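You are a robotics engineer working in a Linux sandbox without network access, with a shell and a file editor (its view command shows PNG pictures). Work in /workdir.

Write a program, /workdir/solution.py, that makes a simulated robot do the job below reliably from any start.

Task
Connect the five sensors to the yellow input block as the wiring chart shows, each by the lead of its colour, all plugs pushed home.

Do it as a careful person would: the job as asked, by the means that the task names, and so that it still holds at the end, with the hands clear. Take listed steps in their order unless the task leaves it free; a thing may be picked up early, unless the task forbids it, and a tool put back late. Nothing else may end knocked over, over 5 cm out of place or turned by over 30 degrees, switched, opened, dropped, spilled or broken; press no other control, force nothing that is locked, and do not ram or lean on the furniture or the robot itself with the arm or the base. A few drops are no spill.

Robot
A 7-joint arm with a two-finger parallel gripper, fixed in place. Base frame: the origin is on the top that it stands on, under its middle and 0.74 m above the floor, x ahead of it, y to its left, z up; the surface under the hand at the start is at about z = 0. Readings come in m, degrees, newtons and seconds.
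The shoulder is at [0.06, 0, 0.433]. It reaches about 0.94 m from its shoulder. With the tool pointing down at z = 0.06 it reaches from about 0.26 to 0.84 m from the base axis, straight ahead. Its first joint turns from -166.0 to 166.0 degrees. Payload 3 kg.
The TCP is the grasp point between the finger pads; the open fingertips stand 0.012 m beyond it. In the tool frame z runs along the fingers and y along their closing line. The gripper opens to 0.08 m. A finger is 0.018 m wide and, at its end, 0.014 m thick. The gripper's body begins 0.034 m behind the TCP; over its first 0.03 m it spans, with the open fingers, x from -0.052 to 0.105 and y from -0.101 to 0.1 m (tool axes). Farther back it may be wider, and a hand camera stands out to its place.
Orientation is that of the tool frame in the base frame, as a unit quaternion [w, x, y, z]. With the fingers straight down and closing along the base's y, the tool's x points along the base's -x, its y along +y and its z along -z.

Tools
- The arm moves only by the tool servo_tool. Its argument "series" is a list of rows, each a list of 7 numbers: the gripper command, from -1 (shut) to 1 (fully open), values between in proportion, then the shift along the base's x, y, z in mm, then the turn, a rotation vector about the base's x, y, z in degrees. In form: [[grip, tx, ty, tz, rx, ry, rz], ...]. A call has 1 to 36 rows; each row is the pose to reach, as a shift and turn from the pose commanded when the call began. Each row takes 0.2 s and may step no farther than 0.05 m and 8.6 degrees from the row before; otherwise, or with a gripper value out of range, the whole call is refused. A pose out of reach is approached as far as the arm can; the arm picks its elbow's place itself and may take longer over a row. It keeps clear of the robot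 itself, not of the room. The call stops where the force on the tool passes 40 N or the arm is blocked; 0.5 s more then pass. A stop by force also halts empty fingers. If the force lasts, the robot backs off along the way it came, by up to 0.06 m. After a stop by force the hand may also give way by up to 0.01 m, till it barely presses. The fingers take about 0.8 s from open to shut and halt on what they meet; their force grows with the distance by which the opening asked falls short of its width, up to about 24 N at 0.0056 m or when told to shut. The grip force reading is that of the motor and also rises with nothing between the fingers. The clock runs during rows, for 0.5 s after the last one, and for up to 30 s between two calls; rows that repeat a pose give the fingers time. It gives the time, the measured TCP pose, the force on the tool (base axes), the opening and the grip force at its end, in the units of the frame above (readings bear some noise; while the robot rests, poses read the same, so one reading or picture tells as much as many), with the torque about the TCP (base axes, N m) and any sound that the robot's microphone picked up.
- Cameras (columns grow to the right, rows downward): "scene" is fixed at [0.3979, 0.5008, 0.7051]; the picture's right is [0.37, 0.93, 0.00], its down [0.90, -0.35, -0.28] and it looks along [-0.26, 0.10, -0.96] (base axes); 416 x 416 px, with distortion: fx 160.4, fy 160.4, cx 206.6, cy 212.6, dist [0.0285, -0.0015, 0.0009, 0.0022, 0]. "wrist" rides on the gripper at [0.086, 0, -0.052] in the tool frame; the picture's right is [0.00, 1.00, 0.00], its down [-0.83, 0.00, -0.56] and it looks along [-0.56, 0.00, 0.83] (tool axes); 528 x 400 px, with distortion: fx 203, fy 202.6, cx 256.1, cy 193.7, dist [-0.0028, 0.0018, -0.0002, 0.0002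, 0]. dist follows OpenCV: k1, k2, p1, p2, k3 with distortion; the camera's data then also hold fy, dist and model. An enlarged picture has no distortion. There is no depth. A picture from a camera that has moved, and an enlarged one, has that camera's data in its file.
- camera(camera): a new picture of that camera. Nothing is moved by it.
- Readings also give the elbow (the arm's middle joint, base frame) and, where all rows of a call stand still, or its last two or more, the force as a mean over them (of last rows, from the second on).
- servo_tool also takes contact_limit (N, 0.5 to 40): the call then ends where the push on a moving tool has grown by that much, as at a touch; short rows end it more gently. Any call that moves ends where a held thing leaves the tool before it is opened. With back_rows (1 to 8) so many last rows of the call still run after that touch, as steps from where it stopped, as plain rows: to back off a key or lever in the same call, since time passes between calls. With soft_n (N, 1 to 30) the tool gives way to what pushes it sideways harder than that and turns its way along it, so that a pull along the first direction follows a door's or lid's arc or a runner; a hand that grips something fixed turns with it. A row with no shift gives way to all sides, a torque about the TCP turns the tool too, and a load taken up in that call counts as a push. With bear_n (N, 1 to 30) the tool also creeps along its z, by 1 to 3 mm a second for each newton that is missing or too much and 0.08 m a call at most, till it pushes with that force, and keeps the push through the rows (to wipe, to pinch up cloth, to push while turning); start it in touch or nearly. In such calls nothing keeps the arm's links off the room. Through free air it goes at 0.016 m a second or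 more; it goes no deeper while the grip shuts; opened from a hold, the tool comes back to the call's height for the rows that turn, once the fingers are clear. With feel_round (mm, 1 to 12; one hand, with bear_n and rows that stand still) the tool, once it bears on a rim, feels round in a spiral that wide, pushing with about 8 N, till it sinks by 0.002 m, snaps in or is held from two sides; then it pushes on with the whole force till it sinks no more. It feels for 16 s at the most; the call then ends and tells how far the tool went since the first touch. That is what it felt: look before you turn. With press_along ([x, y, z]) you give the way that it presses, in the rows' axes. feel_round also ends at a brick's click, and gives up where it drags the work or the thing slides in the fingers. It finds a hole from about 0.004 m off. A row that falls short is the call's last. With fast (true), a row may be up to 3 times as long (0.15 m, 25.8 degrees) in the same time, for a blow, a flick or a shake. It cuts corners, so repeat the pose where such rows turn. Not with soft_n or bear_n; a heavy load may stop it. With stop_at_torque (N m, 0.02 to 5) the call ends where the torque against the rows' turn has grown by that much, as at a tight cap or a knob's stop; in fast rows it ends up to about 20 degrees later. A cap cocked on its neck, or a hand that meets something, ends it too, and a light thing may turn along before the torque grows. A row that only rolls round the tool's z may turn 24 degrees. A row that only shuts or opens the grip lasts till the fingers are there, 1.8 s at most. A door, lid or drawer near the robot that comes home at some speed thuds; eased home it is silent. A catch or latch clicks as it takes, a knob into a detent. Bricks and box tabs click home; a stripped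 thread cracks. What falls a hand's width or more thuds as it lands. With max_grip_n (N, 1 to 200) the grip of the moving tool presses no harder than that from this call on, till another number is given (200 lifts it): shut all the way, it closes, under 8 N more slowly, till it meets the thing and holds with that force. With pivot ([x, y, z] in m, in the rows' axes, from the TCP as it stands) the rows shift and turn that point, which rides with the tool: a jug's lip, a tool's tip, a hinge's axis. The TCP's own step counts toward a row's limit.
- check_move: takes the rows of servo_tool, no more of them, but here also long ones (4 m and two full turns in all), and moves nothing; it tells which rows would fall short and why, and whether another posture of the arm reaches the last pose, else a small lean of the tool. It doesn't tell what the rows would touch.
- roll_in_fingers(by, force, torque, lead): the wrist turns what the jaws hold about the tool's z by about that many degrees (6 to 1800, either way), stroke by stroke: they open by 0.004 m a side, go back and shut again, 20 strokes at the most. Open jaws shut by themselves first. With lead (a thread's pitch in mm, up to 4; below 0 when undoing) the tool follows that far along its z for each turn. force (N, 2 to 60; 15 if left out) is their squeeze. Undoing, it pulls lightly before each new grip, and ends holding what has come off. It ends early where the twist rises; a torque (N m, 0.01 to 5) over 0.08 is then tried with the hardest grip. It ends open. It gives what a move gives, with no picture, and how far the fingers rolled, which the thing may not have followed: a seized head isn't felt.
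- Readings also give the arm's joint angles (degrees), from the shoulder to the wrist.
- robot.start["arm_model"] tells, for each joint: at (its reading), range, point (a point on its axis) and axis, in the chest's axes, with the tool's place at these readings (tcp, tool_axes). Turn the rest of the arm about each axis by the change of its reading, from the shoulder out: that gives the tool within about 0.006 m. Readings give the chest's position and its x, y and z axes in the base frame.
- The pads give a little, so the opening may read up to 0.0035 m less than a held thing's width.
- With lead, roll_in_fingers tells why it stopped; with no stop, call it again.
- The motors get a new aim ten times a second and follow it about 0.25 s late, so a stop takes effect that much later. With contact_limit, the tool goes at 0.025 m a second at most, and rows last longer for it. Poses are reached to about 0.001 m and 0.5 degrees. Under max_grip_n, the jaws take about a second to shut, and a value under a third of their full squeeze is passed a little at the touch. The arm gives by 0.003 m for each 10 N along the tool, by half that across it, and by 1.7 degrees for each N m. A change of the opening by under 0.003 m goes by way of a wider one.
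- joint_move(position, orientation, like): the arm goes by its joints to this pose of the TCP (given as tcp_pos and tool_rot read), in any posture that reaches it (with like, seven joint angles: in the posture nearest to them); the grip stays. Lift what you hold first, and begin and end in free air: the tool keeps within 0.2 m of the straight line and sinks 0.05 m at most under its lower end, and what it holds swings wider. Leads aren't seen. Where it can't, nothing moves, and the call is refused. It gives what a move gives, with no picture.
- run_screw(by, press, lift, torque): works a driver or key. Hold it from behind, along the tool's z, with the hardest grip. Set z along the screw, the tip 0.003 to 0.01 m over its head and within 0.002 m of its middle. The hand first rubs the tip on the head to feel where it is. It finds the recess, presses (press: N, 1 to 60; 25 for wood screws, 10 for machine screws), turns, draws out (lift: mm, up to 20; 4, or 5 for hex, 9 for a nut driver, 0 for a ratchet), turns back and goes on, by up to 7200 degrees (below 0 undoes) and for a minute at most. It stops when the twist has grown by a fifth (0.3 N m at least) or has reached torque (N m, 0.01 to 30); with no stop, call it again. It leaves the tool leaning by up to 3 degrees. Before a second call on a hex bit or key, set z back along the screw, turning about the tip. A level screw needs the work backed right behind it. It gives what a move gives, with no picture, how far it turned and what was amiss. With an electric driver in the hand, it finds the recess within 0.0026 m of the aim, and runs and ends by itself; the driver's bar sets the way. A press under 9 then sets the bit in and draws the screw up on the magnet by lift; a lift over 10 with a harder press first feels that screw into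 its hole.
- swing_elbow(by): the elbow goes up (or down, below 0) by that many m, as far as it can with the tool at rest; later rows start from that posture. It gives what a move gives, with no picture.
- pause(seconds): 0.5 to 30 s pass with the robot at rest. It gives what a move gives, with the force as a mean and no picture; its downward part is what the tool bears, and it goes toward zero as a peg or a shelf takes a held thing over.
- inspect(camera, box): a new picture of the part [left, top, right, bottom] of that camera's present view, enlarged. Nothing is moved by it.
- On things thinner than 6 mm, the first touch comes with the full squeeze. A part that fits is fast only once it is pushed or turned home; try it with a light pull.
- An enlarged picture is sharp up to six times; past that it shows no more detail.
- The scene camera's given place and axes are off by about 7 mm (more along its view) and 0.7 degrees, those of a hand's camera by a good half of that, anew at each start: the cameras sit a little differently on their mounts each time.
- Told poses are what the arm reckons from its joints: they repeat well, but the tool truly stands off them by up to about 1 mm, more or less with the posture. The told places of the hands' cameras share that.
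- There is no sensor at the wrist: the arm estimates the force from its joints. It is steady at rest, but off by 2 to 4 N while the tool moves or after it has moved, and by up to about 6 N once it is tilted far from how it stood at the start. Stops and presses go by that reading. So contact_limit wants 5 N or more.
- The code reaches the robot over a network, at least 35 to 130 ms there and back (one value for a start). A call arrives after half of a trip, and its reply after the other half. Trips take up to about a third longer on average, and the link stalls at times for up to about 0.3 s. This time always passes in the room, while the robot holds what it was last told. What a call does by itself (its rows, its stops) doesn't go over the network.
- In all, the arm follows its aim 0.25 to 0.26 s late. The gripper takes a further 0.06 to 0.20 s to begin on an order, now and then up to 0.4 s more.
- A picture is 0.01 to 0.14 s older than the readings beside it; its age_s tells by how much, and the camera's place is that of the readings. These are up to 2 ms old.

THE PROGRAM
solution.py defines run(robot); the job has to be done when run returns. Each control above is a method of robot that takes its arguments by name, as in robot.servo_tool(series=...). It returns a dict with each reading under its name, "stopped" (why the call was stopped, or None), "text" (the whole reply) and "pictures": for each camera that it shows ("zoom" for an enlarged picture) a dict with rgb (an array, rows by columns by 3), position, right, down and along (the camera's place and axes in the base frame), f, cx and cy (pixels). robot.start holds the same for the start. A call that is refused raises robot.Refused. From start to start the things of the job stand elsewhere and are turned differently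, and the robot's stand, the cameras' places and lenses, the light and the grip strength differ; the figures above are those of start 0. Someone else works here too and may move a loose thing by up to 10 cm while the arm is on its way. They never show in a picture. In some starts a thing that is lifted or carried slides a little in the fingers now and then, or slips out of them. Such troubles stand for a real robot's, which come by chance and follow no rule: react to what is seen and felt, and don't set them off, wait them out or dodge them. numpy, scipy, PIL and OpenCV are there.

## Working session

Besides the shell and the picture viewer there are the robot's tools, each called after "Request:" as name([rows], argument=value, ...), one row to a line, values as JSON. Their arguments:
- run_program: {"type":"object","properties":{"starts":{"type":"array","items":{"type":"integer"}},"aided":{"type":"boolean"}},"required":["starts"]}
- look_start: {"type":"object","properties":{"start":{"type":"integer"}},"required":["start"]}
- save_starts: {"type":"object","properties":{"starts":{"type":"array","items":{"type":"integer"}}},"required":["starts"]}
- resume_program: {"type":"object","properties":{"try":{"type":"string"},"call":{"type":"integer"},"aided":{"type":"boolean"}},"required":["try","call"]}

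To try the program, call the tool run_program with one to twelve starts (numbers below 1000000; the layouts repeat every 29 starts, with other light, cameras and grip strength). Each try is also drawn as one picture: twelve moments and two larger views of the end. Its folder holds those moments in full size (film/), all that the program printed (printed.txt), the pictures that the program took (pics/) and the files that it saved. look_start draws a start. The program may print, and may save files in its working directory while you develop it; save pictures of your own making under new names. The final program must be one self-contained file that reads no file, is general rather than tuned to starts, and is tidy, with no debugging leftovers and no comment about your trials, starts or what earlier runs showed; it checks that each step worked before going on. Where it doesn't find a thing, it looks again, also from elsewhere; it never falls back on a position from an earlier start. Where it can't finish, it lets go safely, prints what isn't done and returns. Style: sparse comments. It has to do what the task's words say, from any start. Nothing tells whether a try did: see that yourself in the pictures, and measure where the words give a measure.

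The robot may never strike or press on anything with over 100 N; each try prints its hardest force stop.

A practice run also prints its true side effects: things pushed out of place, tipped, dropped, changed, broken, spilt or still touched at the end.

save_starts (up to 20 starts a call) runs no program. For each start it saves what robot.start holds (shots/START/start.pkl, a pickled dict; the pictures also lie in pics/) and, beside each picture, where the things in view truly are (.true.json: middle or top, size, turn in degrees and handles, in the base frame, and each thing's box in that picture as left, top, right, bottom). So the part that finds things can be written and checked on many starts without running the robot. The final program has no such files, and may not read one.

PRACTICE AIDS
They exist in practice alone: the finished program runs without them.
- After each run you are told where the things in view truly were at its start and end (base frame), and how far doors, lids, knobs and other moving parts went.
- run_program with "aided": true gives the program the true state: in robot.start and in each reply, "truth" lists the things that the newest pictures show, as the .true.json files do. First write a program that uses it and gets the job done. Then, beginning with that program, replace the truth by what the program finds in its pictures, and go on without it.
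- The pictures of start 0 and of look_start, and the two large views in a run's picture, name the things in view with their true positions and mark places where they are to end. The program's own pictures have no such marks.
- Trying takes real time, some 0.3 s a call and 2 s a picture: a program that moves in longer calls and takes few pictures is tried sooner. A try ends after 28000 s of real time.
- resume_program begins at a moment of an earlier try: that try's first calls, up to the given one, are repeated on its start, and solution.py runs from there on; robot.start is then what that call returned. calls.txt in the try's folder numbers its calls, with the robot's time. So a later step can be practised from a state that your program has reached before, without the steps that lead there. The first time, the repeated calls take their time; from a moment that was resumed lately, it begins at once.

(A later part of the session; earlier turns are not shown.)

```bash
cd /workdir && cat src/f_job.py
```

```text
HANGING_Z = 0.47  # of the TCP, for a lead held by one plug to hang clear of the bench
HANGING_BACK = 0.035
TRAILING_Z = 0.026
NEAR_BASE = 0.245  # from the shoulder's axis; nearer, only a flipped wrist gets the fingers down
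PLUG_WIDTHS, CABLE_WIDTHS = (0.0092, 0.0122), (0.0008, 0.0048)  # as the gripper reads them
VIEWPOINTS = ((0.0, 0.18), (0.07, 0.22), (-0.05, 0.15))


@dataclass
class Lead:
    colour: str
    sockets: tuple  # the sensor's and the input's
    seated: list
    loose: list = field(default_factory=list)
    path: np.ndarray = None

    @property
    def open(self):
        return [socket for socket in self.sockets if socket not in self.seated]


@dataclass
class Hold:
    middle: np.ndarray  # of the held plug's body, in the tool's frame
    level: float  # the tool's tilt at which the plug lies level

    @property
    def tilt(self):
        return float(np.clip(self.level, -5, 20))


@dataclass
class Shift:
    """A move of a lead by its cable."""
    merit: float
    grasp: Grasp
    to: np.ndarray
    lift: float = 0.0  # high enough to carry the plug; zero to trail it over the bench
    ahead: np.ndarray = None  # toward that plug


class Scene:
    """The leads as one look from above shows them, and what can be done with them."""

    def __init__(self, plan, wiring, us):
        self.plan, self.us = plan, us
        self.leads = [Lead(colour, sockets, [k for k in sockets if plan.seated(us[k], colour) > 0.25])
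                      for colour, sockets in wiring.items()]
        self.unfinished = [lead for lead in self.leads if lead.open]
        self.plugged = [us[k] for lead in self.leads for k in lead.seated]
        for lead in self.unfinished:
            self.find(lead)
        self.loops = plan.overhead([lead.colour for lead in self.leads if not lead.open])
        self.enclosed = np.flip(np.logical_or.accumulate(np.flip(self.loops, 0), 0), 0)
        plan.avoid(self.loops)

    def find(self, lead):
        plan = self.plan
        hidden = plan.points[..., 1] < 0
        for k in lead.seated:
            hidden |= plan.shadow(self.us[k] + np.array([-0.012, 0.012]), (0, 0.036), (0.038, 0.052))
        lead.loose = plan.plugs(lead.colour, len(lead.open), hidden)
        ends = [plug.tail for plug in lead.loose] + [plan.apparent((self.us[k], 0.038, SOCKET_Z)) for k in lead.seated]
        for number, plug in enumerate(lead.loose):
            plug.path = plan.trace(lead.colour, plug.tail, plug.angle + 180, ends[1 - number] if len(ends) > 1 else None)
        if lead.loose:
            lead.path = lead.loose[0].path
        else:
            lead.path = plan.trace(lead.colour, ends[0], 180)[::-1] if ends else plan.trace_anywhere(lead.colour)

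    def fenced(self, ats):
        """Which places have a plugged-in cable between them and the bench's edge."""
        return self.plan.at(self.enclosed, ats) > 0.5

    def rooms_without(self, colour, path, plugs):
        """Distances to solid things and to anything, once this cable and these plugs are gone."""
        plan = self.plan
        gone = plan.stroke(path, 0.011)
        for plug in plugs:
            gone |= plan.stroke([plug.at + plug.ahead * 0.02, plug.tail], 0.021)
        gone &= ~plan.others(colour)
        return plan.distances(plan.solid & ~gone), plan.distances(plan.taken & ~gone)

    def polar(self, ats):
        """Distance and bearing from the shoulder's axis."""
        x, y = (self.plan.frame.point(*ats.T, 0)[..., :2] - SHOULDER).T
        return np.hypot(x, y), np.degrees(np.arctan2(y, x))

    def comfort(self, ats, angles):
        """Zero where a lying plug can well be taken; below zero near the rig, the edge and the arm's limits."""
        radius, azimuth = self.polar(ats)
        twist = np.abs(wrap(self.plan.frame.yaw + angles - azimuth - 45))
        nearest = 0.065 + 0.09 * np.abs(np.sin(np.radians(angles))) + 0.05 * (np.abs(wrap(angles)) > 120)
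        outside = (np.maximum(nearest - ats[:, 1], 0) + 2 * np.maximum(ats[:, 1] - self.plan.edge + 0.08, 0)
                   + np.maximum(0.285 - radius, 0) + np.maximum(radius - 0.70, 0))
        return -250 * outside - np.maximum(twist - 125, 0) / 6 - 8 * self.fenced(ats)

    def prospect(self, rooms, ats, angles):
        """How good it is for a plug to come to lie in each of these poses."""
        zone = placed(patch((-0.022, 0.026), (-0.026, 0.026), 0.004), ats, angles)
        merit = self.comfort(ats, angles)
        for room, weight in zip(rooms, (0.65, 0.35)):
            free = self.plan.at(room, zone)
            merit += weight * (np.minimum(free.min(-1), 0.016) * 500 + np.minimum(free, 0.01).mean(-1) * 600)
        return merit

    def sag(self, lead):
        """How far out a lead's loop will reach once it is plugged in."""
        return np.sqrt(max(CABLE_LENGTH ** 2 - np.ptp(self.us[list(lead.sockets)]) ** 2, 0)) / 2

    def landing(self, lead, side):
        """For a lead that curls to this side: (merit, the socket to begin with, where to set the other plug down)."""
        solid, taken = self.rooms_without(lead.colour, lead.path, lead.loose)
        offsets = patch((0.17, 0.28), (0.15, 0.225), 0.005)
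        reach = np.hypot(offsets[:, 0], offsets[:, 1] - BODY_LENGTH - BOOT_LENGTH)
        options = []
        for socket, way in itertools.product(lead.sockets, (side,) if side else (1, -1)):
            ats = offsets * (way, 1) + (self.us[socket], 0)
            merit = np.minimum(self.plan.at(solid, ats), 0.07) * 100 + np.minimum(self.plan.at(taken, ats), 0.04) * 50
            merit += self.comfort(ats, np.full(len(ats), -90.0 * way)) - np.abs(reach - 0.275) * 35 - np.abs(ats[:, 1] - 0.19) * 12
            if (socket == lead.sockets[0]) != (way > 0):
                merit -= (self.sag(lead) / 0.1) ** 3  # the loop ends up twisted
            options.append((merit.max(), socket, ats[merit.argmax()] + (way * (BODY_LENGTH / 2 + PIN_LENGTH), 0)))
        return max(options, key=lambda option: option[0])

    def shifts(self, lead, path, plugs):
        """Ways to bring the plug at the start of a path into the open by its cable."""
        plan = self.plan
        near, whole = self.rooms_without(lead.colour, path[:27], plugs[:1]), self.rooms_without(lead.colour, path, plugs)
        over = plan.at(plan.others(lead.colour), path) > 0.5
        ends = [(plug.at, plug.angle) for plug in plugs]
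        for end in (path[:4], path[:-5:-1])[len(ends):2 - len(lead.seated)]:
            angle = angle_of(end[0] - end[-1])
            ends.append((end[0] + pointing(angle) * 0.024, angle))
        pinned = self.fenced(np.array([at for at, _ in ends])).any() or (bool(plugs) and is_covered(plan, plugs[0]))
        joined = len(ends) == 2 and np.linalg.norm(ends[0][0] - ends[1][0]) < 0.032
        found = []
        for grasp in cable_grasps(plan, lead.colour, path, self.plugged):
            length = grasp.index * STEP
            if length > 0.2 or grasp.index % 2:
                continue
            ahead = pointing(angle_of(path[grasp.index - 2] - path[grasp.index + 2]))
            alone = (np.linalg.norm(path[grasp.index + 12:] - grasp.at, axis=1) > 0.012).all()
            for carried in (False, True)[:1 + (length < 0.155 and alone and not pinned and not over[:grasp.index].any())]:
                distances, sides = np.array(list(itertools.product(
                    np.arange(0.03, 0.2, 0.015), np.arange(-180, 180, 20) if carried else np.arange(-60, 61, 15)))).T
                tos = grasp.at + distances[:, None] * pointing(angle_of(grasp.at - ends[0][0]) + sides)
                if carried:
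                    ats = tos + ahead * (length + 0.02)
                    merit = self.prospect(near, ats, np.full(len(ats), angle_of(ahead))) - distances * 15 - length * 25
                    if len(ends) == 2:
                        merit -= 6 * (np.sin(np.radians(sides)) * handedness(path) > 0.1) + 60 * np.maximum(distances - 0.09, 0)
                else:
                    both = len(ends) == 2 and length > 0.09
                    merits, risk = [], 0
                    for at, angle in ends if both else ends[:1]:
                        ats = trailed(at, grasp.at, tos)
                        angles = angle + wrap(angle_of(ats - tos) - angle_of(at - grasp.at))
                        merits.append(self.prospect(whole if both else near, ats, angles))
                        risk += 500 * np.maximum(ats[:, 1] - plan.edge + 0.06, 0)
                    merit = 0.75 * np.max(merits, 0) + 0.25 * np.min(merits, 0) - risk
                    merit -= distances * (15 + 30 * np.abs(np.sin(np.radians(sides)))) + 9 * (joined and not pinned)
                    merit -= abs(length - CABLE_LENGTH / 2) * 30 if both else length * 30 + 2 + 2 * (len(ends) == 2)
                for anchor in [(self.us[socket], 0.05) for socket in lead.seated]:
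                    slack = max(CABLE_LENGTH - length - 0.05, np.linalg.norm(grasp.at - anchor))
                    merit -= 100 * (np.linalg.norm(tos - anchor, axis=1) > slack)
                radius, radii = self.polar(grasp.at)[0], self.polar(tos)[0]
                merit += grasp.merit - 40 * (tos[:, 1] < 0.1) - 150 * max(NEAR_BASE + 0.02 - radius, 0)
                merit -= 40 * ((radii > 0.34) if radius < NEAR_BASE else (radii < NEAR_BASE + 0.02 + 0.04 * carried))
                found.append(Shift(merit.max(), grasp, tos[merit.argmax()], (length + 0.04) * carried, ahead))
        return found

    def all_shifts(self, lead):
        ways = [(plug.path, [plug] + [p for p in lead.loose if p is not plug]) for plug in lead.loose] or [(lead.path, [])]
        if len(ways) < len(lead.open):
            ways.append((lead.path[::-1], []))
        return [shift for path, plugs in ways if len(path) > 5 for shift in self.shifts(lead, path, plugs) if shift.merit > -30]

    def choices(self, setbacks, balks):
        """What can be done, best first: (merit, lead, plug, its grasps, socket, spot), with no plug for a shift."""
        plan, found = self.plan, []
        for lead in self.unfinished:
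            if lead.path is None:
                continue
            covers = ndimage.label(plan.at(plan.others(lead.colour), lead.path) > 0.5)[1]
            rank = 25 * len(lead.seated) - 2 * setbacks[lead.colour] - 110 * self.sag(lead) - 1.5 * covers
            found.append((rank + 2, lead, None, None, None, None))
            for plug in lead.loose:
                grasps = plug_grasps(plan, plug, self.plugged)
                if not grasps or (not lead.seated and self.fenced(np.vstack([plug.at, plug.path[:40]])).any()):
                    continue
                merit, socket, spot = (9, lead.open[0], None) if lead.seated else self.landing(lead, handedness(plug.path))
                merit += rank + 0.3 * grasps[0].merit + 15 * max(0.15 - plug.at[1], 0)
                found.append((max(merit, rank + 2.1) if balks[lead.colour] < 2 else rank + merit / 100, lead, plug, grasps, socket, spot))
        return sorted(found, key=lambda choice: -choice[0])


class Job:
    def __init__(self, arm):
        self.arm, self.eye = arm, Eye(arm)
        self.rig = survey(arm, self.eye)
        self.frame = self.rig.frame
        self.wiring = learn_wiring(arm, self.eye, self.rig)
        self.us = self.frame.local(self.rig.sockets)[:, 0]
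        self.scene, self.left = None, set(range(10))
        self.setbacks = dict.fromkeys(COLOURS, 0.0)
        self.balks = dict.fromkeys(COLOURS, 0)  # failures in a row since the lead was last moved
        self.random = np.random.default_rng(0)

    def place(self, u, d, z, angle=0.0, tilt=0.0):
        return self.frame.point(u, d, z), (self.frame.yaw + angle, tilt, 0.0)

    def rise(self, z):
        """The place straight above the tool, at least this high."""
        return np.array([*self.arm.aim[:2], max(z, self.arm.aim[2])]), None

    def withdraw(self):
        """Rise clear of everything, into a posture from which the arm can go anywhere."""
        u, d, z = self.frame.local(self.arm.aim)
        if z < 0.2:
            self.arm.follow([self.rise(0.09), (off_base(self.frame.point(u, max(d, 0.14), 0.15)), None)])
        self.arm.unwind()

    def look(self, viewpoint):
        frame = self.frame
        self.withdraw()
        self.arm.travel(self.eye.tool_place(frame.point(*viewpoint, 0.385), (frame.yaw, -20, 0)), opening=0.03, hold=1)
        views = [self.eye.look(frame.box(us, ds, (0,)))
                 for us in ((-0.40, 0.02), (-0.02, 0.40)) for ds in ((-0.09, 0.19), (0.15, 0.42))]
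        self.scene = Scene(Plan(views, frame, self.eye.gain, (-0.44, 0.46), (-0.12, 0.44)), self.wiring, self.us)
        note('look', [(l.colour[0], l.seated, [(*np.round(p.at * 1000).astype(int).tolist(), round(p.angle)) for p in l.loose]) for l in self.scene.unfinished])

    def approach(self, grasp):
        u, d, z = grasp.tcp()
        position, angles = self.place(u, d, 0.075, grasp.angle)
        return [(off_base(position + UP * 0.04), angles), (position, angles),
                self.place(u, d, z + 0.012, grasp.angle, grasp.tilt), self.place(u, d, z, grasp.angle, grasp.tilt)]

    def reachable(self, options, way_of, grasp_of=lambda option: option):
        """The first of these options whose way the arm can go."""
        failed = []
        for option in options:
            grasp = grasp_of(option)
            if len(failed) == 10:
                break
            if any(np.linalg.norm(grasp.at - f.at) < 0.02 and abs(wrap(grasp.angle - f.angle)) < 10 for f in failed):
                continue
            if self.arm.reaches(way_of(option)):
                return option
            failed.append(grasp)
        return None

    def hover(self, grasp, to_lift=False):
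        """Go over a grasp and see the spot from close by."""
        arm, way = self.arm, self.approach(grasp)[:2]
        if not arm.follow(way, opening=grasp.opening, hold=1):
            return None
        if to_lift and arm.flipped:  # near the base the wrist may turn over, and then the hand cannot rise far
            self.withdraw()
            note('flipped', arm.flipped)
            if arm.flipped or not (arm.repose(*way[1]) and arm.move(*way[1], hold=1)):
                return None
        u, d = grasp.at
        view = self.eye.look(self.frame.point(*placed(patch((-0.05, 0.035), (-0.055, 0.055), 0.1), grasp.at, grasp.angle).T, 0))
        close = Plan([view], self.frame, self.eye.gain, (u - 0.07, u + 0.07), (d - 0.07, d + 0.07), 0.0005)
        close.avoid(self.scene.plan.at(self.scene.loops, close.points) > 0.9)
        return close

    def holds(self, widths):
        return widths[0] < self.arm.opening < widths[1]

    def close_on(self, grasp, widths):
        """Lower the fingers and shut them; tells whether they hold something of such a width."""
        arm = self.arm
        _, above, near, (down, angles) = self.approach(grasp)
        if arm.follow([above, near], opening=grasp.opening, step=0.02):
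            resting, miss = arm.force[2], np.clip(arm.aim - arm.tcp, -0.002, 0.002) * (1, 1, 0)
< truncated lines 278-294 >
...p=0.011)
        arm.set_opening(0.045)

    def way_of(self, shift):
        grasp = shift.grasp
        ats = [grasp.at + shift.ahead * shift.lift * 0.4, shift.to + shift.ahead * shift.lift * 0.4, shift.to]
        return [self.place(*at, TRAILING_Z + lift, grasp.angle) for at, lift in zip(ats, (shift.lift, shift.lift, 0))]

    def move_lead(self, lead, shift):
        """Take a cable and carry that point of it elsewhere."""
        grasp = shift.grasp
        note('drag', lead.colour, 'index', grasp.index, np.round(grasp.at * 1000), round(grasp.angle), 'to', np.round(shift.to * 1000), 'lift', round(shift.lift, 3), 'merit', round(shift.merit, 1))
        close = self.hover(grasp)
        if close is None:
            return
        between = placed(patch((-0.009, 0.009), (-grasp.opening / 2, grasp.opening / 2)), grasp.at, grasp.angle)
        own = close.at(close.mask(lead.colour), between)
        if own.sum() < 30 or close.at(close.others(lead.colour), between).sum() > 3:
            note('cable not there', own.sum())
            return
        left = pointing(grasp.angle + 90)
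        grasp.at = grasp.at + left * ((own @ between / own.sum() - grasp.at) @ left)
        if self.close_on(grasp, CABLE_WIDTHS):
            if not self.arm.follow([self.rise(TRAILING_Z)] + self.way_of(shift), step=0.015):
                note('drag short', self.arm.reply['stopped'])
                self.arm.move(self.arm.aim * (1, 1, 0) + UP * 0.035, step=0.015, contact_limit=7, pressing=True)
            self.let_go(0.03)

    def draw_out(self, lead):
        """Move a lead whose plugs cannot be taken; tells whether the arm set out."""
        doubt = 0.6 * self.setbacks[lead.colour]
        shifts = sorted(self.scene.all_shifts(lead), key=lambda shift: self.random.normal(-shift.merit, doubt))
        inner = [shift for shift in shifts if self.scene.polar(shift.grasp.at)[0] < NEAR_BASE]

        def first(options):
            return self.reachable(options, lambda shift: self.approach(shift.grasp) + self.way_of(shift), lambda shift: shift.grasp)

        shift = first([shift for shift in shifts if self.scene.polar(shift.grasp.at)[0] >= NEAR_BASE])
        if shift is None and inner:
            position, angles = self.approach(inner[0].grasp)[0]
            u, d, _ = self.frame.local(position)
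            if self.arm.repose(off_base(self.frame.point(u, max(d, 0.16), 0.14)), angles, flipped=True):
                note('flipped on purpose', np.round(self.arm.reply['joint angles']))
                shift = first(inner)
            if shift is None:
                self.withdraw()
        if shift is not None:
            self.move_lead(lead, shift)
        return shift is not None

    def pick(self, plug, grasp):
        """Take a plug; gives how it is held and the grasp, or None."""
        arm = self.arm
        note('pick', plug.colour, np.round(plug.at * 1000), round(plug.angle), 'turn', round(grasp.angle - plug.angle), 'gap', grasp.gap, 'tilt', grasp.tilt)
        close = self.hover(grasp, to_lift=True)
        if close is None:
            return None
        seen = [p for p in close.plugs(plug.colour, 2)
                if np.linalg.norm(p.at - plug.at) < 0.009 and abs(wrap(p.angle - plug.angle)) < 15]
        if not seen:
            note('plug not there')
            return None
        left = pointing(plug.angle + 90)
        note('close', np.round((seen[0].at - plug.at) @ np.array([plug.ahead, left]).T * 1000, 1), round(seen[0].angle - plug.angle, 1), round(seen[0].score, 2))
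        plug = Plug(plug.colour, plug.at + left * ((seen[0].at - plug.at) @ left), seen[0].angle)
        grasp = self.reachable(plug_grasps(close, plug, self.scene.plugged), lambda grasp: self.approach(grasp)[1:])
        if grasp is None:
            note('no room from close')
            return None
        note('regrasp turn', round(grasp.angle - plug.angle), 'gap', grasp.gap, 'tilt', grasp.tilt)
        if not self.close_on(grasp, PLUG_WIDTHS):
            return None
        middle = self.frame.point(*(grasp.at - pointing(grasp.angle) * grasp.shift), BODY_RADIUS)
        return Hold(arm.rotation.inv().apply(middle - arm.tcp) * (1, 0, 1), grasp.tilt), grasp

    def seen_hold(self, hold):
        """The hold corrected by a look at the plug between the fingers."""
        arm = self.arm
        middle = arm.tcp + arm.rotation.apply(hold.middle)
        view = self.eye.look(middle + self.frame.box((-0.012, 0.012), (-0.012, 0.012), (-0.03, 0.02)) - self.frame.origin)
        rise, pitch, score = pose_in_hand(view, middle, heading(arm.angles[0]))
        note('inhand', round(rise * 1000, 1), round(pitch, 1), round(score, 2))
        if score < 1.8 or (abs(rise) < 0.0015 and abs(pitch) < 5):
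            return hold
        return Hold(hold.middle + arm.rotation.inv().apply(UP * rise), arm.angles[1] - pitch)

    def before(self, socket, hold, gap, roll, up=0.0):
        """The place at which the held plug's body is this far from home, with its pin on the socket's axis."""
        angles = (self.frame.yaw, hold.tilt, roll)
        droop = np.sin(np.radians(hold.level - hold.tilt)) * (BODY_LENGTH / 2 + PIN_LENGTH) * np.clip(gap / PIN_LENGTH, 0, 1)
        middle = self.rig.sockets[socket] + self.frame.axes[1] * (BODY_LENGTH / 2 + gap) + UP * (up + droop)
        return middle - attitude(*angles).apply(hold.middle), angles

    def lay_out(self, plug, grasp, socket, spot):
        """Lift a lead off the bench by this plug, set its other plug down and lay the cable toward the socket."""
        arm = self.arm

        def over(at, z, angle=0.0):
            return self.place(*(at + pointing(angle) * HANGING_BACK), z, angle, grasp.tilt)

        nearest = 0.22 if self.scene.fenced(plug.path[-8:]).any() else 0.14
        end = np.array([plug.path[-1, 0], np.clip(plug.path[-1, 1], nearest, self.scene.plan.edge - 0.07)])
        corner = np.array([0.85 * self.us[socket] + 0.15 * spot[0], spot[1]])
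        note('hang', np.round(end * 1000), 'spot', np.round(spot * 1000), 'socket', socket, 'side', handedness(plug.path))
        u, d, _ = self.frame.local(arm.aim)
        if not arm.follow([self.rise(0.05), (off_base(self.frame.point(u, max(d, 0.1), 0.14)), None)], step=0.025):
            return False
        arm.unwind()
        return (arm.travel(over(end, HANGING_Z - 0.11, grasp.angle / 2), step=0.025)
                and arm.travel(over(end, HANGING_Z, grasp.angle / 2), step=0.012)
                and arm.travel(over(spot, HANGING_Z), step=0.016, hold=4)
                and self.holds(PLUG_WIDTHS)
                and arm.travel(over(spot, HANGING_Z - 0.075), step=0.015)
                and arm.travel(over(corner, 0.17), step=0.02))

    def bring(self, socket, hold, gap):
        """Go down in front of a socket, rolling the hand where the arm needs it; gives that roll, or None."""
        arm = self.arm
        for _ in range(2):
            for roll in (0, 12, -12, 22, -22):
                way = [self.before(socket, hold, gap + back, roll, up) for back, up in ((0.022, 0.06), (0, 0.03), (0, 0))]
                if arm.reaches(way + [self.before(socket, hold, -0.008, roll)]):
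                    note('carry to', socket, 'roll', roll)
                    return roll if arm.follow(way, step=0.025, hold=1) else None
            note('no roll reaches')
            if not (arm.travel(self.before(socket, hold, 0.09, 0, 0.1), step=0.025) and arm.repose(arm.aim, arm.angles)):
                break
        return None

    def press(self, force, rows, **options):
        inward = [float(c) for c in heading(self.frame.yaw)]
        self.arm.move(self.arm.aim, hold=rows, bear_n=force, press_along=inward, pressing=True, **options)

    def push_home(self, socket, hold, roll):
        """Push the held plug in; tells whether it is in the socket, and whether it snapped home."""
        arm = self.arm
        ready, entry, home = (self.before(socket, hold, gap, roll) for gap in (0.018, PIN_LENGTH, 0))
        miss = np.clip(ready[0] - arm.tcp, -0.003, 0.003)

        def to_go():
            return (arm.tcp - home[0]) @ self.frame.axes[1] if self.holds(PLUG_WIDTHS) else np.inf

        def snapped():
            return any('snap' in sound for sound in arm.sounds)

        def state(name):
            note(name, arm.sounds, np.round((arm.tcp - home[0]) @ self.frame.axes.T * 1000, 1), arm.force, arm.opening)

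        arm.sounds.clear()
        arm.follow([(position + miss, angles) for position, angles in (entry, home)], step=0.005, contact_limit=14, pressing=True)
        state('pushed')
        if 0.006 < to_go() < np.inf:
            self.press(22, 3, feel_round=5)
            state('felt')
        if to_go() < 0.007 or snapped():
            self.press(24, 5)
            state('bore')
            self.press(3, 3)
        if snapped() or to_go() < 0.002:
            return True, snapped()
        arm.move(*ready, step=0.006)
        return False, False

    def press_again(self, socket):
        """Take hold of a plug that stands in its socket and push it on."""
        note('press again', socket, self.arm.sounds.clear())
        hold = Hold(np.array([-0.003, 0, 0.008]), 0)
        self.arm.set_opening(0.02)
        if self.bring(socket, hold, 0.003) is not None:
            self.arm.set_opening(0)
            if self.holds(PLUG_WIDTHS):
                self.press(24, 5)
                note('bore again', self.arm.sounds)
                self.press(3, 3)
        self.let_go(0.02)

    def connect(self, lead, plug, grasp, socket, spot):
        """Carry a plug to its socket and push it home."""
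        arm = self.arm
        taken = self.pick(plug, grasp)
        if taken is None:
            return False
        hold, grasp = taken
        if lead.seated:
            start = grasp.tcp()[:2]
            midway = start + (np.array([self.us[socket], 0.05]) - start) * 0.25
            carried = (arm.move(*self.rise(0.045), step=0.015)
                       and arm.travel(self.place(*midway, 0.11, grasp.angle * 0.8, grasp.tilt), step=0.025))
        else:
            carried = self.lay_out(plug, grasp, socket, spot)
        roll = self.bring(socket, hold, 0.018) if carried and self.holds(PLUG_WIDTHS) else None
        for attempt in range(3):
            if roll is None or not self.holds(PLUG_WIDTHS):
                break
            if attempt:
                hold = self.seen_hold(hold)
                arm.move(*self.before(socket, hold, 0.018, roll, 0.004 * (attempt - 1)), hold=1)
            inside, snapped = self.push_home(socket, hold, roll)
            if inside:
                self.let_go(0.02)
                if not snapped:
                    self.press_again(socket)
                return True
        note('failed', arm.reply['stopped'], arm.opening)
        if arm.opening > 0.002:
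            self.put_back(grasp)
        return False

    def put_back(self, grasp):
        u, d, z = grasp.tcp()
        self.arm.follow([self.rise(0.10), self.place(u, d, 0.10, grasp.angle, grasp.tilt),
                         self.place(u, d, z + 0.012, grasp.angle, grasp.tilt)], step=0.025)
        self.let_go(0.03)

    def step(self):
        """Do the best thing that can be done; tells whether there was any."""
        choices = self.scene.choices(self.setbacks, self.balks)
        note('choices', [(round(c[0], 1), c[1].colour[0], c[2] is not None) for c in choices[:6]])
        for _, lead, plug, grasps, socket, spot in choices:
            if plug is None:
                if self.draw_out(lead):
                    self.setbacks[lead.colour] += 0.5
                    self.balks[lead.colour] = 0
                    return True
                continue
            grasp = self.reachable(grasps, self.approach)
            if grasp is not None:
                failed = not self.connect(lead, plug, grasp, socket, spot)
                self.setbacks[lead.colour] += failed
                self.balks[lead.colour] = self.balks[lead.colour] + 1 if failed else 0
                return True
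        return False

    def standing_out(self):
        """The sockets whose plugs are not quite home, as seen from close above each row."""
        frame, gaps = self.frame, []
        for row in (self.rig.sockets[:5], self.rig.sockets[5:]):
            middle = frame.local(row[2])[0]
            self.arm.travel(self.eye.tool_place(frame.point(middle, 0.12, 0.2), (frame.yaw, 0, 0)), hold=1)
            view = self.eye.look(frame.box((middle - 0.105, middle + 0.105), (0.01, 0.045), (SOCKET_Z,)))
            found = np.array([stand_off(view, frame, socket) for socket in row])
            note('gaps', np.round(found * 1000, 1))
            gaps += list(found - np.clip(np.median(found), -0.001, 0.001))
        return [socket for socket, gap in enumerate(gaps) if gap > 0.0012]

    def work(self):
        """Look and act in turn till all plugs are home or nothing more can be done."""
        idle = checks = 0
        for _ in range(70):
            self.look(VIEWPOINTS[idle])
            self.left = {socket for lead in self.scene.unfinished for socket in lead.open}
            if self.left:
                if sum(self.setbacks.values()) > 18:
                    return
                idle = 0 if self.step() else idle + 1
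                if idle == len(VIEWPOINTS):
                    return
                continue
            self.left = set(self.standing_out())
            if not self.left or checks == 2:
                return
            checks += 1
            for socket in self.left:
                self.press_again(socket)

    def retire(self):
        """Set down whatever is held, and take the hand away."""
        arm = self.arm
        if arm.grip == -1 and arm.opening > CABLE_WIDTHS[0]:
            u, d, z = self.frame.local(arm.aim)
            if d < 0.025 and z < 0.07:
                self.let_go(0.02)
            else:
                self.put_back(Grasp(np.array([np.clip(u, -0.1, 0.2), 0.2]), 0, 0.03, 0))
        self.withdraw()
        arm.travel(self.place(0, 0.16, 0.3), opening=0.08)

    def report(self):
        for colour, sockets in self.wiring.items():
            for socket in sorted(self.left.intersection(sockets)):
                where = f'sensor {socket + 1} from the left' if socket < 5 else f'input {socket - 4} from the left'
                print(f'Not done: the {colour} lead is not home in {where}.')
        if not self.left:
            print('All five leads are connected and all ten plugs are home.')


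def run(robot):
    try:
        job = Job(Arm(robot))
    except (Stuck, robot.Refused) as trouble:
        print(f'Not done: no lead is connected, as {trouble}.')
        return
    try:
        job.work()
    except robot.Refused as trouble:
        print(f'A move was refused: {trouble}')
    job.retire()
    job.report()
    print('setbacks', list(job.setbacks.values()))
```

```bash
cd /workdir && sed -n 272,300p src/f_job.py; cat src/e_grasp.py src/dev.py
```

```text
    def close_on(self, grasp, widths):
        """Lower the fingers and shut them; tells whether they hold something of such a width."""
        arm = self.arm
        _, above, near, (down, angles) = self.approach(grasp)
        if arm.follow([above, near], opening=grasp.opening, step=0.02):
            resting, miss = arm.force[2], np.clip(arm.aim - arm.tcp, -0.002, 0.002) * (1, 1, 0)
            arm.follow([(down + miss + UP * height, angles) for height in (0.007, 0.004, 0.002, 0.001, 0)],
                       contact_limit=7, pressing=True)
            note('down', round((arm.tcp[2] - down[2]) * 1000, 1), 'F', round(arm.force[2] - resting, 1))
            if arm.tcp[2] - down[2] < 0.0013 and arm.force[2] - resting < 6:
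                arm.set_opening(0)
                note('closed', arm.opening)
                if self.holds(widths):
                    return True
        note('not grasped', arm.opening, round((arm.tcp[2] - down[2]) * 1000, 1))
        self.let_go(grasp.opening)
        return False

    def let_go(self, opening):
        """Open, rise a little, and open wide so that nothing stays between the fingers."""
        arm = self.arm
        arm.set_opening(opening)
        arm.follow([self.rise(arm.aim[2] + 0.022)], step=0.011)
        arm.set_opening(0.045)

    def way_of(self, shift):
        grasp = shift.grasp
        ats = [grasp.at + shift.ahead * shift.lift * 0.4, shift.to + shift.ahead * shift.lift * 0.4, shift.to]
        return [self.place(*at, TRAILING_Z + lift, grasp.angle) for at, lift in zip(ats, (shift.lift, shift.lift, 0))]
FINGER_WIDTH, FINGER_THICKNESS, FINGER_TIP = 0.018, 0.014, 0.012
OVER_CABLES = 2 * CABLE_RADIUS + 0.0003
HAND = np.vstack([np.insert(patch((-0.052, 0.052), (-0.101, 0.101), 0.013), 2, -0.034, axis=1),
                  np.insert(patch((0.06, 0.107), (-0.025, 0.025), 0.013), 2, -0.034, axis=1)])


@dataclass
class Grasp:
    at: np.ndarray  # (u, d) between the pads
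    angle: float
    opening: float
    merit: float
    tilt: float = 0.0
    shift: float = 0.0  # on a plug: how far ahead of the body's middle
    index: int = 0  # on a cable: which point of its path
    gap: float = 0.001  # of the fingertips over the bench

    def tcp(self):
        """(u, d, z) of the TCP with the fingertips just above the bench."""
        tilt = np.radians(self.tilt)
        z = self.gap + FINGER_TIP * np.cos(tilt) + FINGER_WIDTH / 2 * np.sin(tilt)
        return np.array([*(self.at - pointing(self.angle) * (z - BODY_RADIUS) * np.tan(tilt)), z])


def hand_is_clear(tcp, angle, tilt, plugged):
    """Whether the hand's body stays off the rig, the plugs in it (at these u) and what stands behind."""
    ahead, left, up = attitude(0, tilt).apply(HAND).T
    u, d = placed(np.column_stack([ahead, left]), tcp[:2], angle).T
    z = tcp[2] + up
    hits = (d < -0.17) | ((d < -0.07) & (np.abs(u) < 0.25))
    hits |= (u > RIG_SPAN[0] - 0.002) & (u < RIG_SPAN[1] + 0.002) & (d < 0.005) & (z < BLOCK[2] + 0.006)
    for socket in plugged:
        hits |= (np.abs(u - socket) < 0.016) & (d < 0.044) & (z < SOCKET_Z + BODY_RADIUS + 0.004)
    return not hits.any()


def footprints(at, angle, opening):
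    finger = patch((-FINGER_WIDTH / 2, FINGER_WIDTH / 2), (opening / 2, opening / 2 + FINGER_THICKNESS), 0.0015)
    return placed(both_sides(finger), at, angle)


def finger_room(plan, at, angle, opening, high=False):
    """The least distance from either finger's footprint to what is in its way."""
    return plan.at(plan.high_room if high else plan.room, footprints(at, angle, opening)).min(-1)


def is_covered(plan, plug):
    """Whether a cable lies across the plug, where it would be caught between the fingers."""
    top = placed(np.vstack([patch((-0.012, 0.012), (-0.003, 0.003)), patch((-0.022, -0.013), (-0.001, 0.001))]), plug.at, plug.angle)
    beside = placed(both_sides(patch((-0.022, 0.016), (0.0095, 0.0105))), plug.at, plug.angle)
    own = plan.at(plan.smooth(plan.mask(plug.colour)), beside).reshape(2, -1) > 0.5
    return (plan.at(plan.others(plug.colour), top) > 0.5).sum() > 5 or own.sum(1).min() > 2


def plug_grasps(plan, plug, plugged):
    """Ways to take a plug by its body, best first; where cables are near, the fingertips stay above them."""
    if is_covered(plan, plug):
        return []
    bed = placed(patch((-0.034, 0.024), (-0.011, 0.011)), plug.at, plug.angle)
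    bare = (plan.at(plan.others(plug.colour), bed) > 0.5).sum() < 8
    grasps = []
    for shift, turn, high in itertools.product((-0.003, 0.001, -0.007), (0, 10, -10, 20, -20), (False, True) if bare else (True,)):
        angle, middle = plug.angle + turn, plug.at + plug.ahead * shift
        options = []
        for opening in (0.028, 0.024, 0.021, 0.018):
            ats = middle + np.array([0, 0.001, -0.001, 0.002, -0.002])[:, None] * pointing(angle + 90)
            rooms = np.minimum(finger_room(plan, ats, np.full(5, angle), opening, high), 0.004) - np.arange(5) * 5e-5
            options.append((rooms.max() - opening / 200, opening, ats[rooms.argmax()], rooms.max()))
        _, opening, at, room = max(options, key=lambda option: option[:2])
        if room < 0.0009:
            continue
        for tilt, gap in ((0, OVER_CABLES),) if high else ((0, 0.002), (15, 0.001)):
            merit = room * 1000 - abs(shift + 0.003) * 200 - abs(turn) / 10 - tilt / 15 - 2.5 * high
            grasp = Grasp(at, angle, opening, merit, tilt, shift, gap=gap)
            if hand_is_clear(grasp.tcp(), angle, tilt, plugged):
                grasps.append(grasp)
                break
    return sorted(grasps, key=lambda grasp: -grasp.merit)


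def cable_grasps(plan, colour, path, plugged):
    """Ways to take a cable alone, at any point of its path and from either side."""
    others, own = plan.others(colour), plan.mask(colour)
    grasps = []
    for index in range(2, len(path) - 2):
        at, angle = path[index - 1:index + 2].mean(0), angle_of(path[index - 2] - path[index + 2])
        room, opening = max((min(finger_room(plan, at, angle, w), 0.003) - w / 100, w) for w in (0.016, 0.013, 0.0105))
        gap, overhang = 0.001, at[1] - plan.edge
        if overhang > 0.008:
            if overhang > 0.06 or footprints(at, angle, opening)[:, 1].min() < plan.edge + 0.006:
                continue
            gap = -0.004 - 0.3 * overhang  # past the edge a cable sags
        between = placed(patch((-0.012, 0.012), (-opening / 2, opening / 2)), at, angle)
        area = plan.at(own, between).sum()
        if room < 0.0008 or plan.at(others, between).sum() > 3 or not 55 < area < 160:
            continue
        for side in (angle, angle + 180):
            merit = room * 1000 - abs(wrap(side)) / 180 + 200 * min(gap, 0)
            grasp = Grasp(at, wrap(side), opening, merit, index=index, gap=gap)
            if hand_is_clear(grasp.tcp(), side, 0, plugged):
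                grasps.append(grasp)
    return grasps


def trailed(start, held, to):
    """Where a thing on a link to the point held ends up when that is drawn to each of these places."""
    length, at = np.linalg.norm(start - held), np.tile(start, (len(to), 1))
    for share in np.linspace(0.1, 1, 10):
        point = held + (to - held) * share
        at = point + (at - point) * length / (np.linalg.norm(at - point, axis=1, keepdims=True) + 1e-9)
    return at


def handedness(path):
    """1 where a cable curls toward the right of its plug, -1 toward the left, 0 where it is nearly straight."""
    turn = wrap(np.diff(angle_of(np.diff(path, axis=0)))).sum() if len(path) > 2 else 0.0
    return int(np.sign(turn)) if abs(turn) > 45 else 0


def pose_in_hand(view, middle, ahead):
    """How much higher than thought a held plug is, how far its pin points up, and how well that fits."""
    left = np.cross(UP, ahead)
    heights = np.arange(-0.03, 0.03, 0.0001)
    line = view.sample(middle + heights[:, None, None] * UP + np.linspace(-0.001, 0.001, 5)[:, None] * left)[0].mean(1)
    line = ndimage.gaussian_filter1d(line, 1.5, axis=0)
    body = np.median(line[np.abs(heights - 0.008) < 0.003], axis=0)
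    tint = np.linalg.norm(line / (line.sum(1, keepdims=True) + 0.02) - body / (body.sum() + 0.02), axis=1)
    level = np.log(line.max(1) / body.max() + 0.02)
    own = np.exp(-(tint / 0.05) ** 2 - (level / 0.7) ** 2)
    dark = np.clip(-level / 1.0, 0, 1)
    rises, pitches = np.meshgrid(np.arange(-0.007, 0.007, 0.0002), np.radians(np.arange(-18, 18.1, 0.5)))
    back, above = (middle - view.position) @ ahead, (view.position - middle) @ UP
    score = 0
    # The body's front edge, the boot's two ends: their places on the plug, and what changes there.
    for along, up, signal in ((0.0132, 0.006, -own), (-0.014, 0.004, -dark), (-0.024, 0.0025, dark)):
        x = along * np.cos(pitches) - up * np.sin(pitches)
        z = along * np.sin(pitches) + up * np.cos(pitches) + rises
        shown = above + (z - above) * back / (back + x)
        edge = ndimage.correlate1d(signal, np.sign(np.arange(-10, 11)) / 10)
        score = score + np.interp(shown, heights, edge)
    best = np.unravel_index(score.argmax(), score.shape)
    return rises[best], np.degrees(pitches[best]), score[best]


def stand_off(view, frame, socket):
    """How far the body of the plug in this socket is from the face, by where its dark boot begins."""
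    toward = (view.position - socket) @ frame.axes.T * (1, 0, 1)
    toward /= np.linalg.norm(toward)
    across = np.cross(toward, (0, 1, 0)) * np.linspace(-0.001, 0.001, 5)[:, None]
    gaps = np.arange(-0.005, 0.010, 0.0001)
    points = (BODY_LENGTH + gaps[:, None, None]) * np.array([0, 1, 0]) + 0.004 * toward + across
    light = np.log(view.sample(socket + points @ frame.axes)[0].mean(1).max(-1) + 0.05)
    return gaps[ndimage.gaussian_filter1d(light, 4, order=1).argmin()]




# ---- development only ----
import pickle as _pickle, time as _time, traceback as _tb
class _Rec:
    def __init__(s, robot):
        s._r = robot; s.start = robot.start; s.Refused = robot.Refused; s.log = [('start', {}, s._strip(robot.start), 0)]
    def _strip(s, r):
        r = dict(r); r['pictures'] = {k: {a: b for a, b in p.items() if a != 'rgb'} for k, p in r.get('pictures', {}).items()}
        return r
    def __getattr__(s, name):
        def call(**kw):
            try:
                r = getattr(s._r, name)(**kw)
            except s.Refused as e:
                s.log.append((name, kw, str(e), _time.time())); raise
            s.log.append((name, kw, s._strip(r), _time.time()))
            return r
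        return call
_run = run
_notes = []
def note(*a):
    _notes.append('%d %s' % (len(_rec.log) - 1, ' '.join(str(x) for x in a)))
def run(robot):
    global _rec
    _rec = _Rec(robot)
    try:
        _run(_rec)
    except Exception:
        print(_tb.format_exc()[-900:])
    _pickle.dump(_rec.log, open('log.pkl', 'wb'))
    open('notes.txt', 'w').write('\n'.join(_notes) + '\n')
```

```bash
cd /workdir && cat src/d_leads.py
```

```text
UNSEEN, OTHER, BENCH, FIRST_COLOUR = range(4)


def classify(rgb, seen):
    """Label each pixel of a white-balanced picture, judging light and dark by the bench nearby."""
    green = (is_green(rgb) & seen).astype(np.float32)
    if green.sum() < 200:
        return np.where(seen, OTHER, UNSEEN), rgb
    usual = np.median(rgb[green > 0], axis=0)
    green *= np.abs(np.log(rgb[..., 1] / usual[1] + 1e-3)) < 0.6
    size = rgb.shape[1::-1]
    small = cv2.resize(np.dstack([rgb * green[..., None], green]), (size[0] // 4, size[1] // 4), interpolation=cv2.INTER_AREA)
    small = cv2.resize(cv2.GaussianBlur(small, (0, 0), 5), size)
    bench = (small[..., :3] + 0.02 * usual) / (small[..., 3:] + 0.02)
    ratio = rgb / bench
    level = ratio.mean(-1)
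    labels = np.full(seen.shape, OTHER)
    labels[(np.ptp(ratio, axis=-1) < 0.02 + 0.14 * level) & (level > 0.36) & (level < 1.22)] = BENCH
    for colour in HUES:
        labels[has_hue(rgb, colour, 0.38) & (ratio.max(-1) > 1.0)] = FIRST_COLOUR + COLOURS.index(colour)
    labels[(to_hsv(rgb)[1] < 0.14) & (ratio[..., 0] > 1.45) & (level > 1.27)] = FIRST_COLOUR + COLOURS.index('white')
    return np.where(seen, labels, UNSEEN), ratio


@dataclass
class Plug:
    colour: str
    at: np.ndarray  # (u, d) of the body's middle
    angle: float  # where the pin points: 0 is at the rig, 90 to the left
    score: float = 0.0
    path: np.ndarray = None  # the cable, from the boot on

    @property
    def ahead(self):
        return pointing(self.angle)

    @property
    def tail(self):
        return self.at - self.ahead * (BODY_LENGTH / 2 + BOOT_LENGTH)


def pointing(angle):
    return -np.stack([np.sin(np.radians(angle)), np.cos(np.radians(angle))], -1)


def angle_of(direction):
    return np.degrees(np.arctan2(-direction[..., 0], -direction[..., 1]))


def patch(along, across, step=0.001):
    """Points that fill a rectangle, as (along, across)."""
    axes = [np.linspace(*span, max(2, int(round((span[1] - span[0]) / step)) + 1)) for span in (along, across)]
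    return np.stack(np.meshgrid(*axes), -1).reshape(-1, 2)


def both_sides(points):
    return np.vstack([points, points * [1, -1]])


def placed(points, at, angle):
    """A pattern of (along, across) points laid down at each given place and angle."""
    ahead, left = pointing(angle)[..., None, :], pointing(np.asarray(angle) + 90)[..., None, :]
    return np.asarray(at)[..., None, :] + points[:, :1] * ahead + points[:, 1:] * left


class Plan:
    """The bench seen from one camera position, flattened into (u, d) at the height of a lying plug."""

    def __init__(self, views, frame, gain, us, ds, cell=0.001):
        self.frame, self.cell, self.corner = frame, cell, np.array([us[0], ds[0]])
        self.camera = frame.local(views[0].position)
        u, d = np.meshgrid(np.arange(*us, cell), np.arange(*ds, cell))
        self.points = np.dstack([u, d])
        self.labels = np.full(u.shape, UNSEEN)
        self.ratio = np.zeros(u.shape + (3,), np.float32)
        depth = np.zeros(u.shape)
        for view in views:
            rgb, seen = view.sample(frame.point(u, d, BODY_RADIUS))
            labels, ratio = classify(cv2.GaussianBlur(rgb * gain, (0, 0), 0.5), seen)
            inside = ndimage.distance_transform_cdt(np.pad(seen, 1))[1:-1, 1:-1]
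            better = inside > depth
            self.labels[better], self.ratio[better], depth[better] = labels[better], ratio[better], inside[better]
        self.raw = self.labels.copy()
        self.labels[self.shadow(RIG_SPAN, (-0.06, 0.009), (0, 0.006)) | self.shadow(RIG_SPAN, (-0.2, 0.002), (0, 0.078))] = OTHER
        share = (self.labels == BENCH).sum(1) / np.maximum((self.labels != UNSEEN).sum(1), 1)
        self.edge = d[np.flatnonzero(np.append(True, share[1:] > 0.15))[-1], 0]
        leads = ndimage.binary_dilation(self.labels >= FIRST_COLOUR)
        things = ndimage.binary_opening((self.labels != BENCH) & (d < self.edge - 0.003), np.ones((2, 2)))
        self.taken = leads | things | (self.labels == UNSEEN)
        disk = cv2.getStructuringElement(cv2.MORPH_ELLIPSE, (int(0.009 / cell) | 1,) * 2)
        thick = ndimage.binary_dilation(ndimage.binary_opening(self.taken, disk), iterations=int(0.002 / cell))
        plain = self.taken & (self.distances(self.labels >= FIRST_COLOUR) > 0.0015)
        self.solid = self.taken & thick | ndimage.binary_opening(plain, np.ones((int(round(0.003 / cell)),) * 2))
        self.avoid(np.zeros(u.shape, bool))

    def avoid(self, mask):
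        """Count this as solid, and measure the room to anything and to all but lying cables."""
        self.taken, self.solid = self.taken | mask, self.solid | mask
        self.room, self.high_room = self.distances(self.taken), self.distances(self.solid)

    def distances(self, mask):
        return (ndimage.distance_transform_edt(~mask) * self.cell).astype(np.float32)

    def stroke(self, points, width):
        """The part of the plan that a line of this width covers."""
        line = np.round((np.asarray(points) - self.corner) / self.cell).astype(np.int32)
        return cv2.polylines(np.zeros(self.labels.shape, np.uint8), [line], False, 1, int(width / self.cell)) > 0

    def overhead(self, colours):
        """What the cables of these colours may hang over, whatever their height."""
        shown = np.isin(self.labels, [FIRST_COLOUR + COLOURS.index(colour) for colour in colours])
        parts = ndimage.label(ndimage.binary_opening(shown, np.ones((2, 2))), np.ones((3, 3)))[0]
        shown = np.argwhere((parts > 0) & (np.bincount(parts.ravel())[parts] > 70))
        mask = np.zeros(self.labels.shape, bool)
        for z in (0.006, 0.016, 0.026, 0.036):
            cells = np.round((self.actual(shown[:, ::-1] * self.cell + self.corner, z) - self.corner) / self.cell).astype(int)
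            mask[cells[:, 1], cells[:, 0]] = True
        return ndimage.binary_closing(mask, iterations=2)

    def apparent(self, points):
        """Where (u, d, z) points show in the plan."""
        points = np.asarray(points, float)
        return self.camera[:2] + (points[..., :2] - self.camera[:2]) * ((self.camera[2] - BODY_RADIUS) / (self.camera[2] - points[..., 2:]))

    def actual(self, at, z):
        """Where something at height z is that shows here."""
        return self.camera[:2] + (at - self.camera[:2]) * (self.camera[2] - z) / (self.camera[2] - BODY_RADIUS)

    def shadow(self, us, ds, zs):
        """The part of the plan that a box covers."""
        zs = np.minimum(zs, self.camera[2] - 0.01)
        corners = (self.apparent(list(itertools.product(us, ds, zs))) - self.corner) / self.cell
        mask = np.zeros(self.labels.shape, np.uint8)
        return cv2.fillConvexPoly(mask, cv2.convexHull(np.round(corners).astype(np.int32)), 1) > 0

    def at(self, image, points, outside=0.0):
        index = np.moveaxis((np.asarray(points) - self.corner) / self.cell, -1, 0)[::-1]
        return ndimage.map_coordinates(image, index, output=np.float32, order=1, cval=outside)

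    def mask(self, colour):
        return self.labels == FIRST_COLOUR + COLOURS.index(colour)

    def others(self, colour):
        """The other leads, without the false tints at this one's rim."""
        others = (self.labels >= FIRST_COLOUR) & ~self.mask(colour)
        return ndimage.binary_opening(others, np.ones((int(round(0.002 / self.cell)),) * 2))

    def seated(self, u, colour):
        """From 0 to 1: how well a plug of this colour shows in the socket at u."""
        own = self.smooth(self.raw == FIRST_COLOUR + COLOURS.index(colour))
        dark = self.smooth((self.ratio.max(-1) < 0.68) & (self.raw != BENCH))
        shifts = patch((u - 0.005, u + 0.005), (-0.003, 0.008))[:, None]

        def share(image, points):
            return self.at(image, self.apparent(np.insert(shifts + points, 2, SOCKET_Z + 0.002, axis=-1))).mean(-1)

        body = share(own, patch((-0.003, 0.003), (0.008, 0.025), 0.003))
        boot = share(dark, patch((-0.001, 0.001), (0.031, 0.035), 0.002))
        cable = share(own, patch((-0.0005, 0.0005), (0.041, 0.044), 0.002))
        return (np.minimum(body, boot) * (0.6 + 0.4 * cable)).max()

    def smooth(self, mask, sigma=0.0007):
        return cv2.GaussianBlur(mask.astype(np.float32), (0, 0), sigma / self.cell)

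    def plugs(self, colour, count, hidden=None):
        """The best matches for a lying plug: a coloured body with a dark boot at one end."""
        own = self.mask(colour) if hidden is None else self.mask(colour) & ~hidden
        others = ndimage.binary_dilation(self.others(colour), iterations=int(0.0015 / self.cell)) & ~own
        body, dark = self.smooth(own + 0.55 * others), self.smooth((self.ratio.max(-1) < 0.68) + 0.4 * others)
        solid = self.smooth(own)
        terms = [(body, patch((-0.013, 0.013), (-0.005, 0.005), 0.002), 0.7),
                 (solid, patch((-0.013, 0.013), (-0.005, 0.005), 0.002), 0.3),
                 (dark, patch((-0.021, -0.016), (-0.001, 0.001), 0.002), 0.5),
                 (solid, both_sides(patch((-0.012, 0.012), (0.0075, 0.0085), 0.003)), -0.35),
                 (solid, patch((0.0165, 0.018), (-0.005, 0.005), 0.002), -0.25),
                 (solid, patch((-0.019, -0.016), (-0.004, 0.004), 0.002), -0.25),
                 (body, patch((-0.031, -0.026), (-0.0005, 0.0005), 0.002), 0.2)]

        def score(at, angle):
            return sum(weight * self.at(image, placed(points, at, angle)).mean(-1) for image, points, weight in terms)

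        thick = ndimage.distance_transform_edt(ndimage.binary_closing(own, iterations=2)) * self.cell > 0.0038
        stride = int(round(0.002 / self.cell))
        seeds = np.argwhere(thick[::stride, ::stride])[:1500, ::-1] * stride * self.cell + self.corner
        found = []
        if len(seeds):
            angles = np.arange(-180.0, 180.0, 12.0)
            scores = np.stack([score(seeds, np.full(len(seeds), angle)) for angle in angles], 1)
            while len(found) < count and scores.max() > 0.95:
                seed, turn = np.unravel_index(scores.argmax(), scores.shape)
                first = np.array([*seeds[seed] * 1000, angles[turn] / 4])
                fit = minimize(lambda x: -score(x[:2] / 1000, x[2] * 4), first, method='Nelder-Mead',
                               options={'initial_simplex': np.vstack([first, first + 1.5 * np.eye(3)]), 'xatol': 0.05})
                plug = Plug(colour, fit.x[:2] / 1000, wrap(fit.x[2] * 4), -fit.fun)
                offsets = seeds - plug.at
                scores[(np.abs(offsets @ plug.ahead) < 0.022) & (np.abs(offsets @ pointing(plug.angle + 90)) < 0.008)] = 0
                scores[seed] = 0
                if plug.score > 1.15:
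                    found.append(plug)
        return found

    def trace(self, colour, start, angle, goal=None):
        """Follow a cable from a point and direction, under whatever crosses it, in steps of STEP."""
        own = self.mask(colour)
        cover = ndimage.binary_dilation(self.others(colour), iterations=2) | (self.labels == UNSEEN)
        reward = 2.4 * np.minimum(self.smooth(own, 0.0013), 0.85) - 1.0
        reward = np.where(cover & ~own, np.maximum(reward, -0.1), reward)
        turns = np.array([-24, -14, -7, -2.5, 0, 2.5, 7, 14, 24.0])
        paths, angles, totals = np.array([[start]]), np.array([angle], float), np.zeros(1)
        best, best_total = paths[0], 0.0
        for step in range(int((1.02 if goal is None else 1.2) * CABLE_LENGTH / STEP)):
            new_angles = (angles[:, None] + turns).ravel()
            parents = np.repeat(np.arange(len(angles)), len(turns))
            ends = paths[parents, -1] + STEP * pointing(new_angles)
            gained = (self.at(reward, ends, -0.3) + self.at(reward, (ends + paths[parents, -1]) / 2, -0.3)) / 2
            new_totals = totals[parents] + gained - np.tile((turns / 26) ** 2, len(angles))
            order = np.argsort(-new_totals)
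            cells = np.round(np.column_stack([ends / 0.002, new_angles / 12])[order]).astype(int)
            keep = order[np.sort(np.unique(cells, axis=0, return_index=True)[1])[:120]]
            paths = np.concatenate([paths[parents[keep]], ends[keep, None]], 1)
            angles, totals = new_angles[keep], new_totals[keep]
            final = totals.copy()
            if goal is not None and step * STEP > 0.75 * CABLE_LENGTH:
                final += 15 * (np.linalg.norm(paths[:, -1] - goal, axis=1) < 0.005)
            if final.max() > best_total:
                best, best_total = paths[final.argmax()], final.max()
        return best

    def trace_anywhere(self, colour):
        """Follow a cable both ways from its part that is farthest from the rig."""
        own = ndimage.binary_opening(self.mask(colour) & ~self.solid & (self.points[..., 1] > 0.02), np.ones((2, 2)))
        parts, count = ndimage.label(own)
        sizes = ndimage.sum(own, parts, range(1, count + 1))
        if not count or sizes.max() < 60:
            return None
        points = np.argwhere(parts == sizes.argmax() + 1)[:, ::-1] * self.cell + self.corner
        near = points[np.linalg.norm(points - points[points[:, 1].argmax()], axis=1) < 0.008]
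        angle = angle_of(np.linalg.svd(near - near.mean(0), full_matrices=False)[2][0])
        path = np.vstack([self.trace(colour, near.mean(0), angle)[:0:-1], self.trace(colour, near.mean(0), angle + 180)])
        excess = max(len(path) - int(CABLE_LENGTH / STEP), 0) // 2  # where it ran on over the plugs
        return path[excess:len(path) - excess]
```

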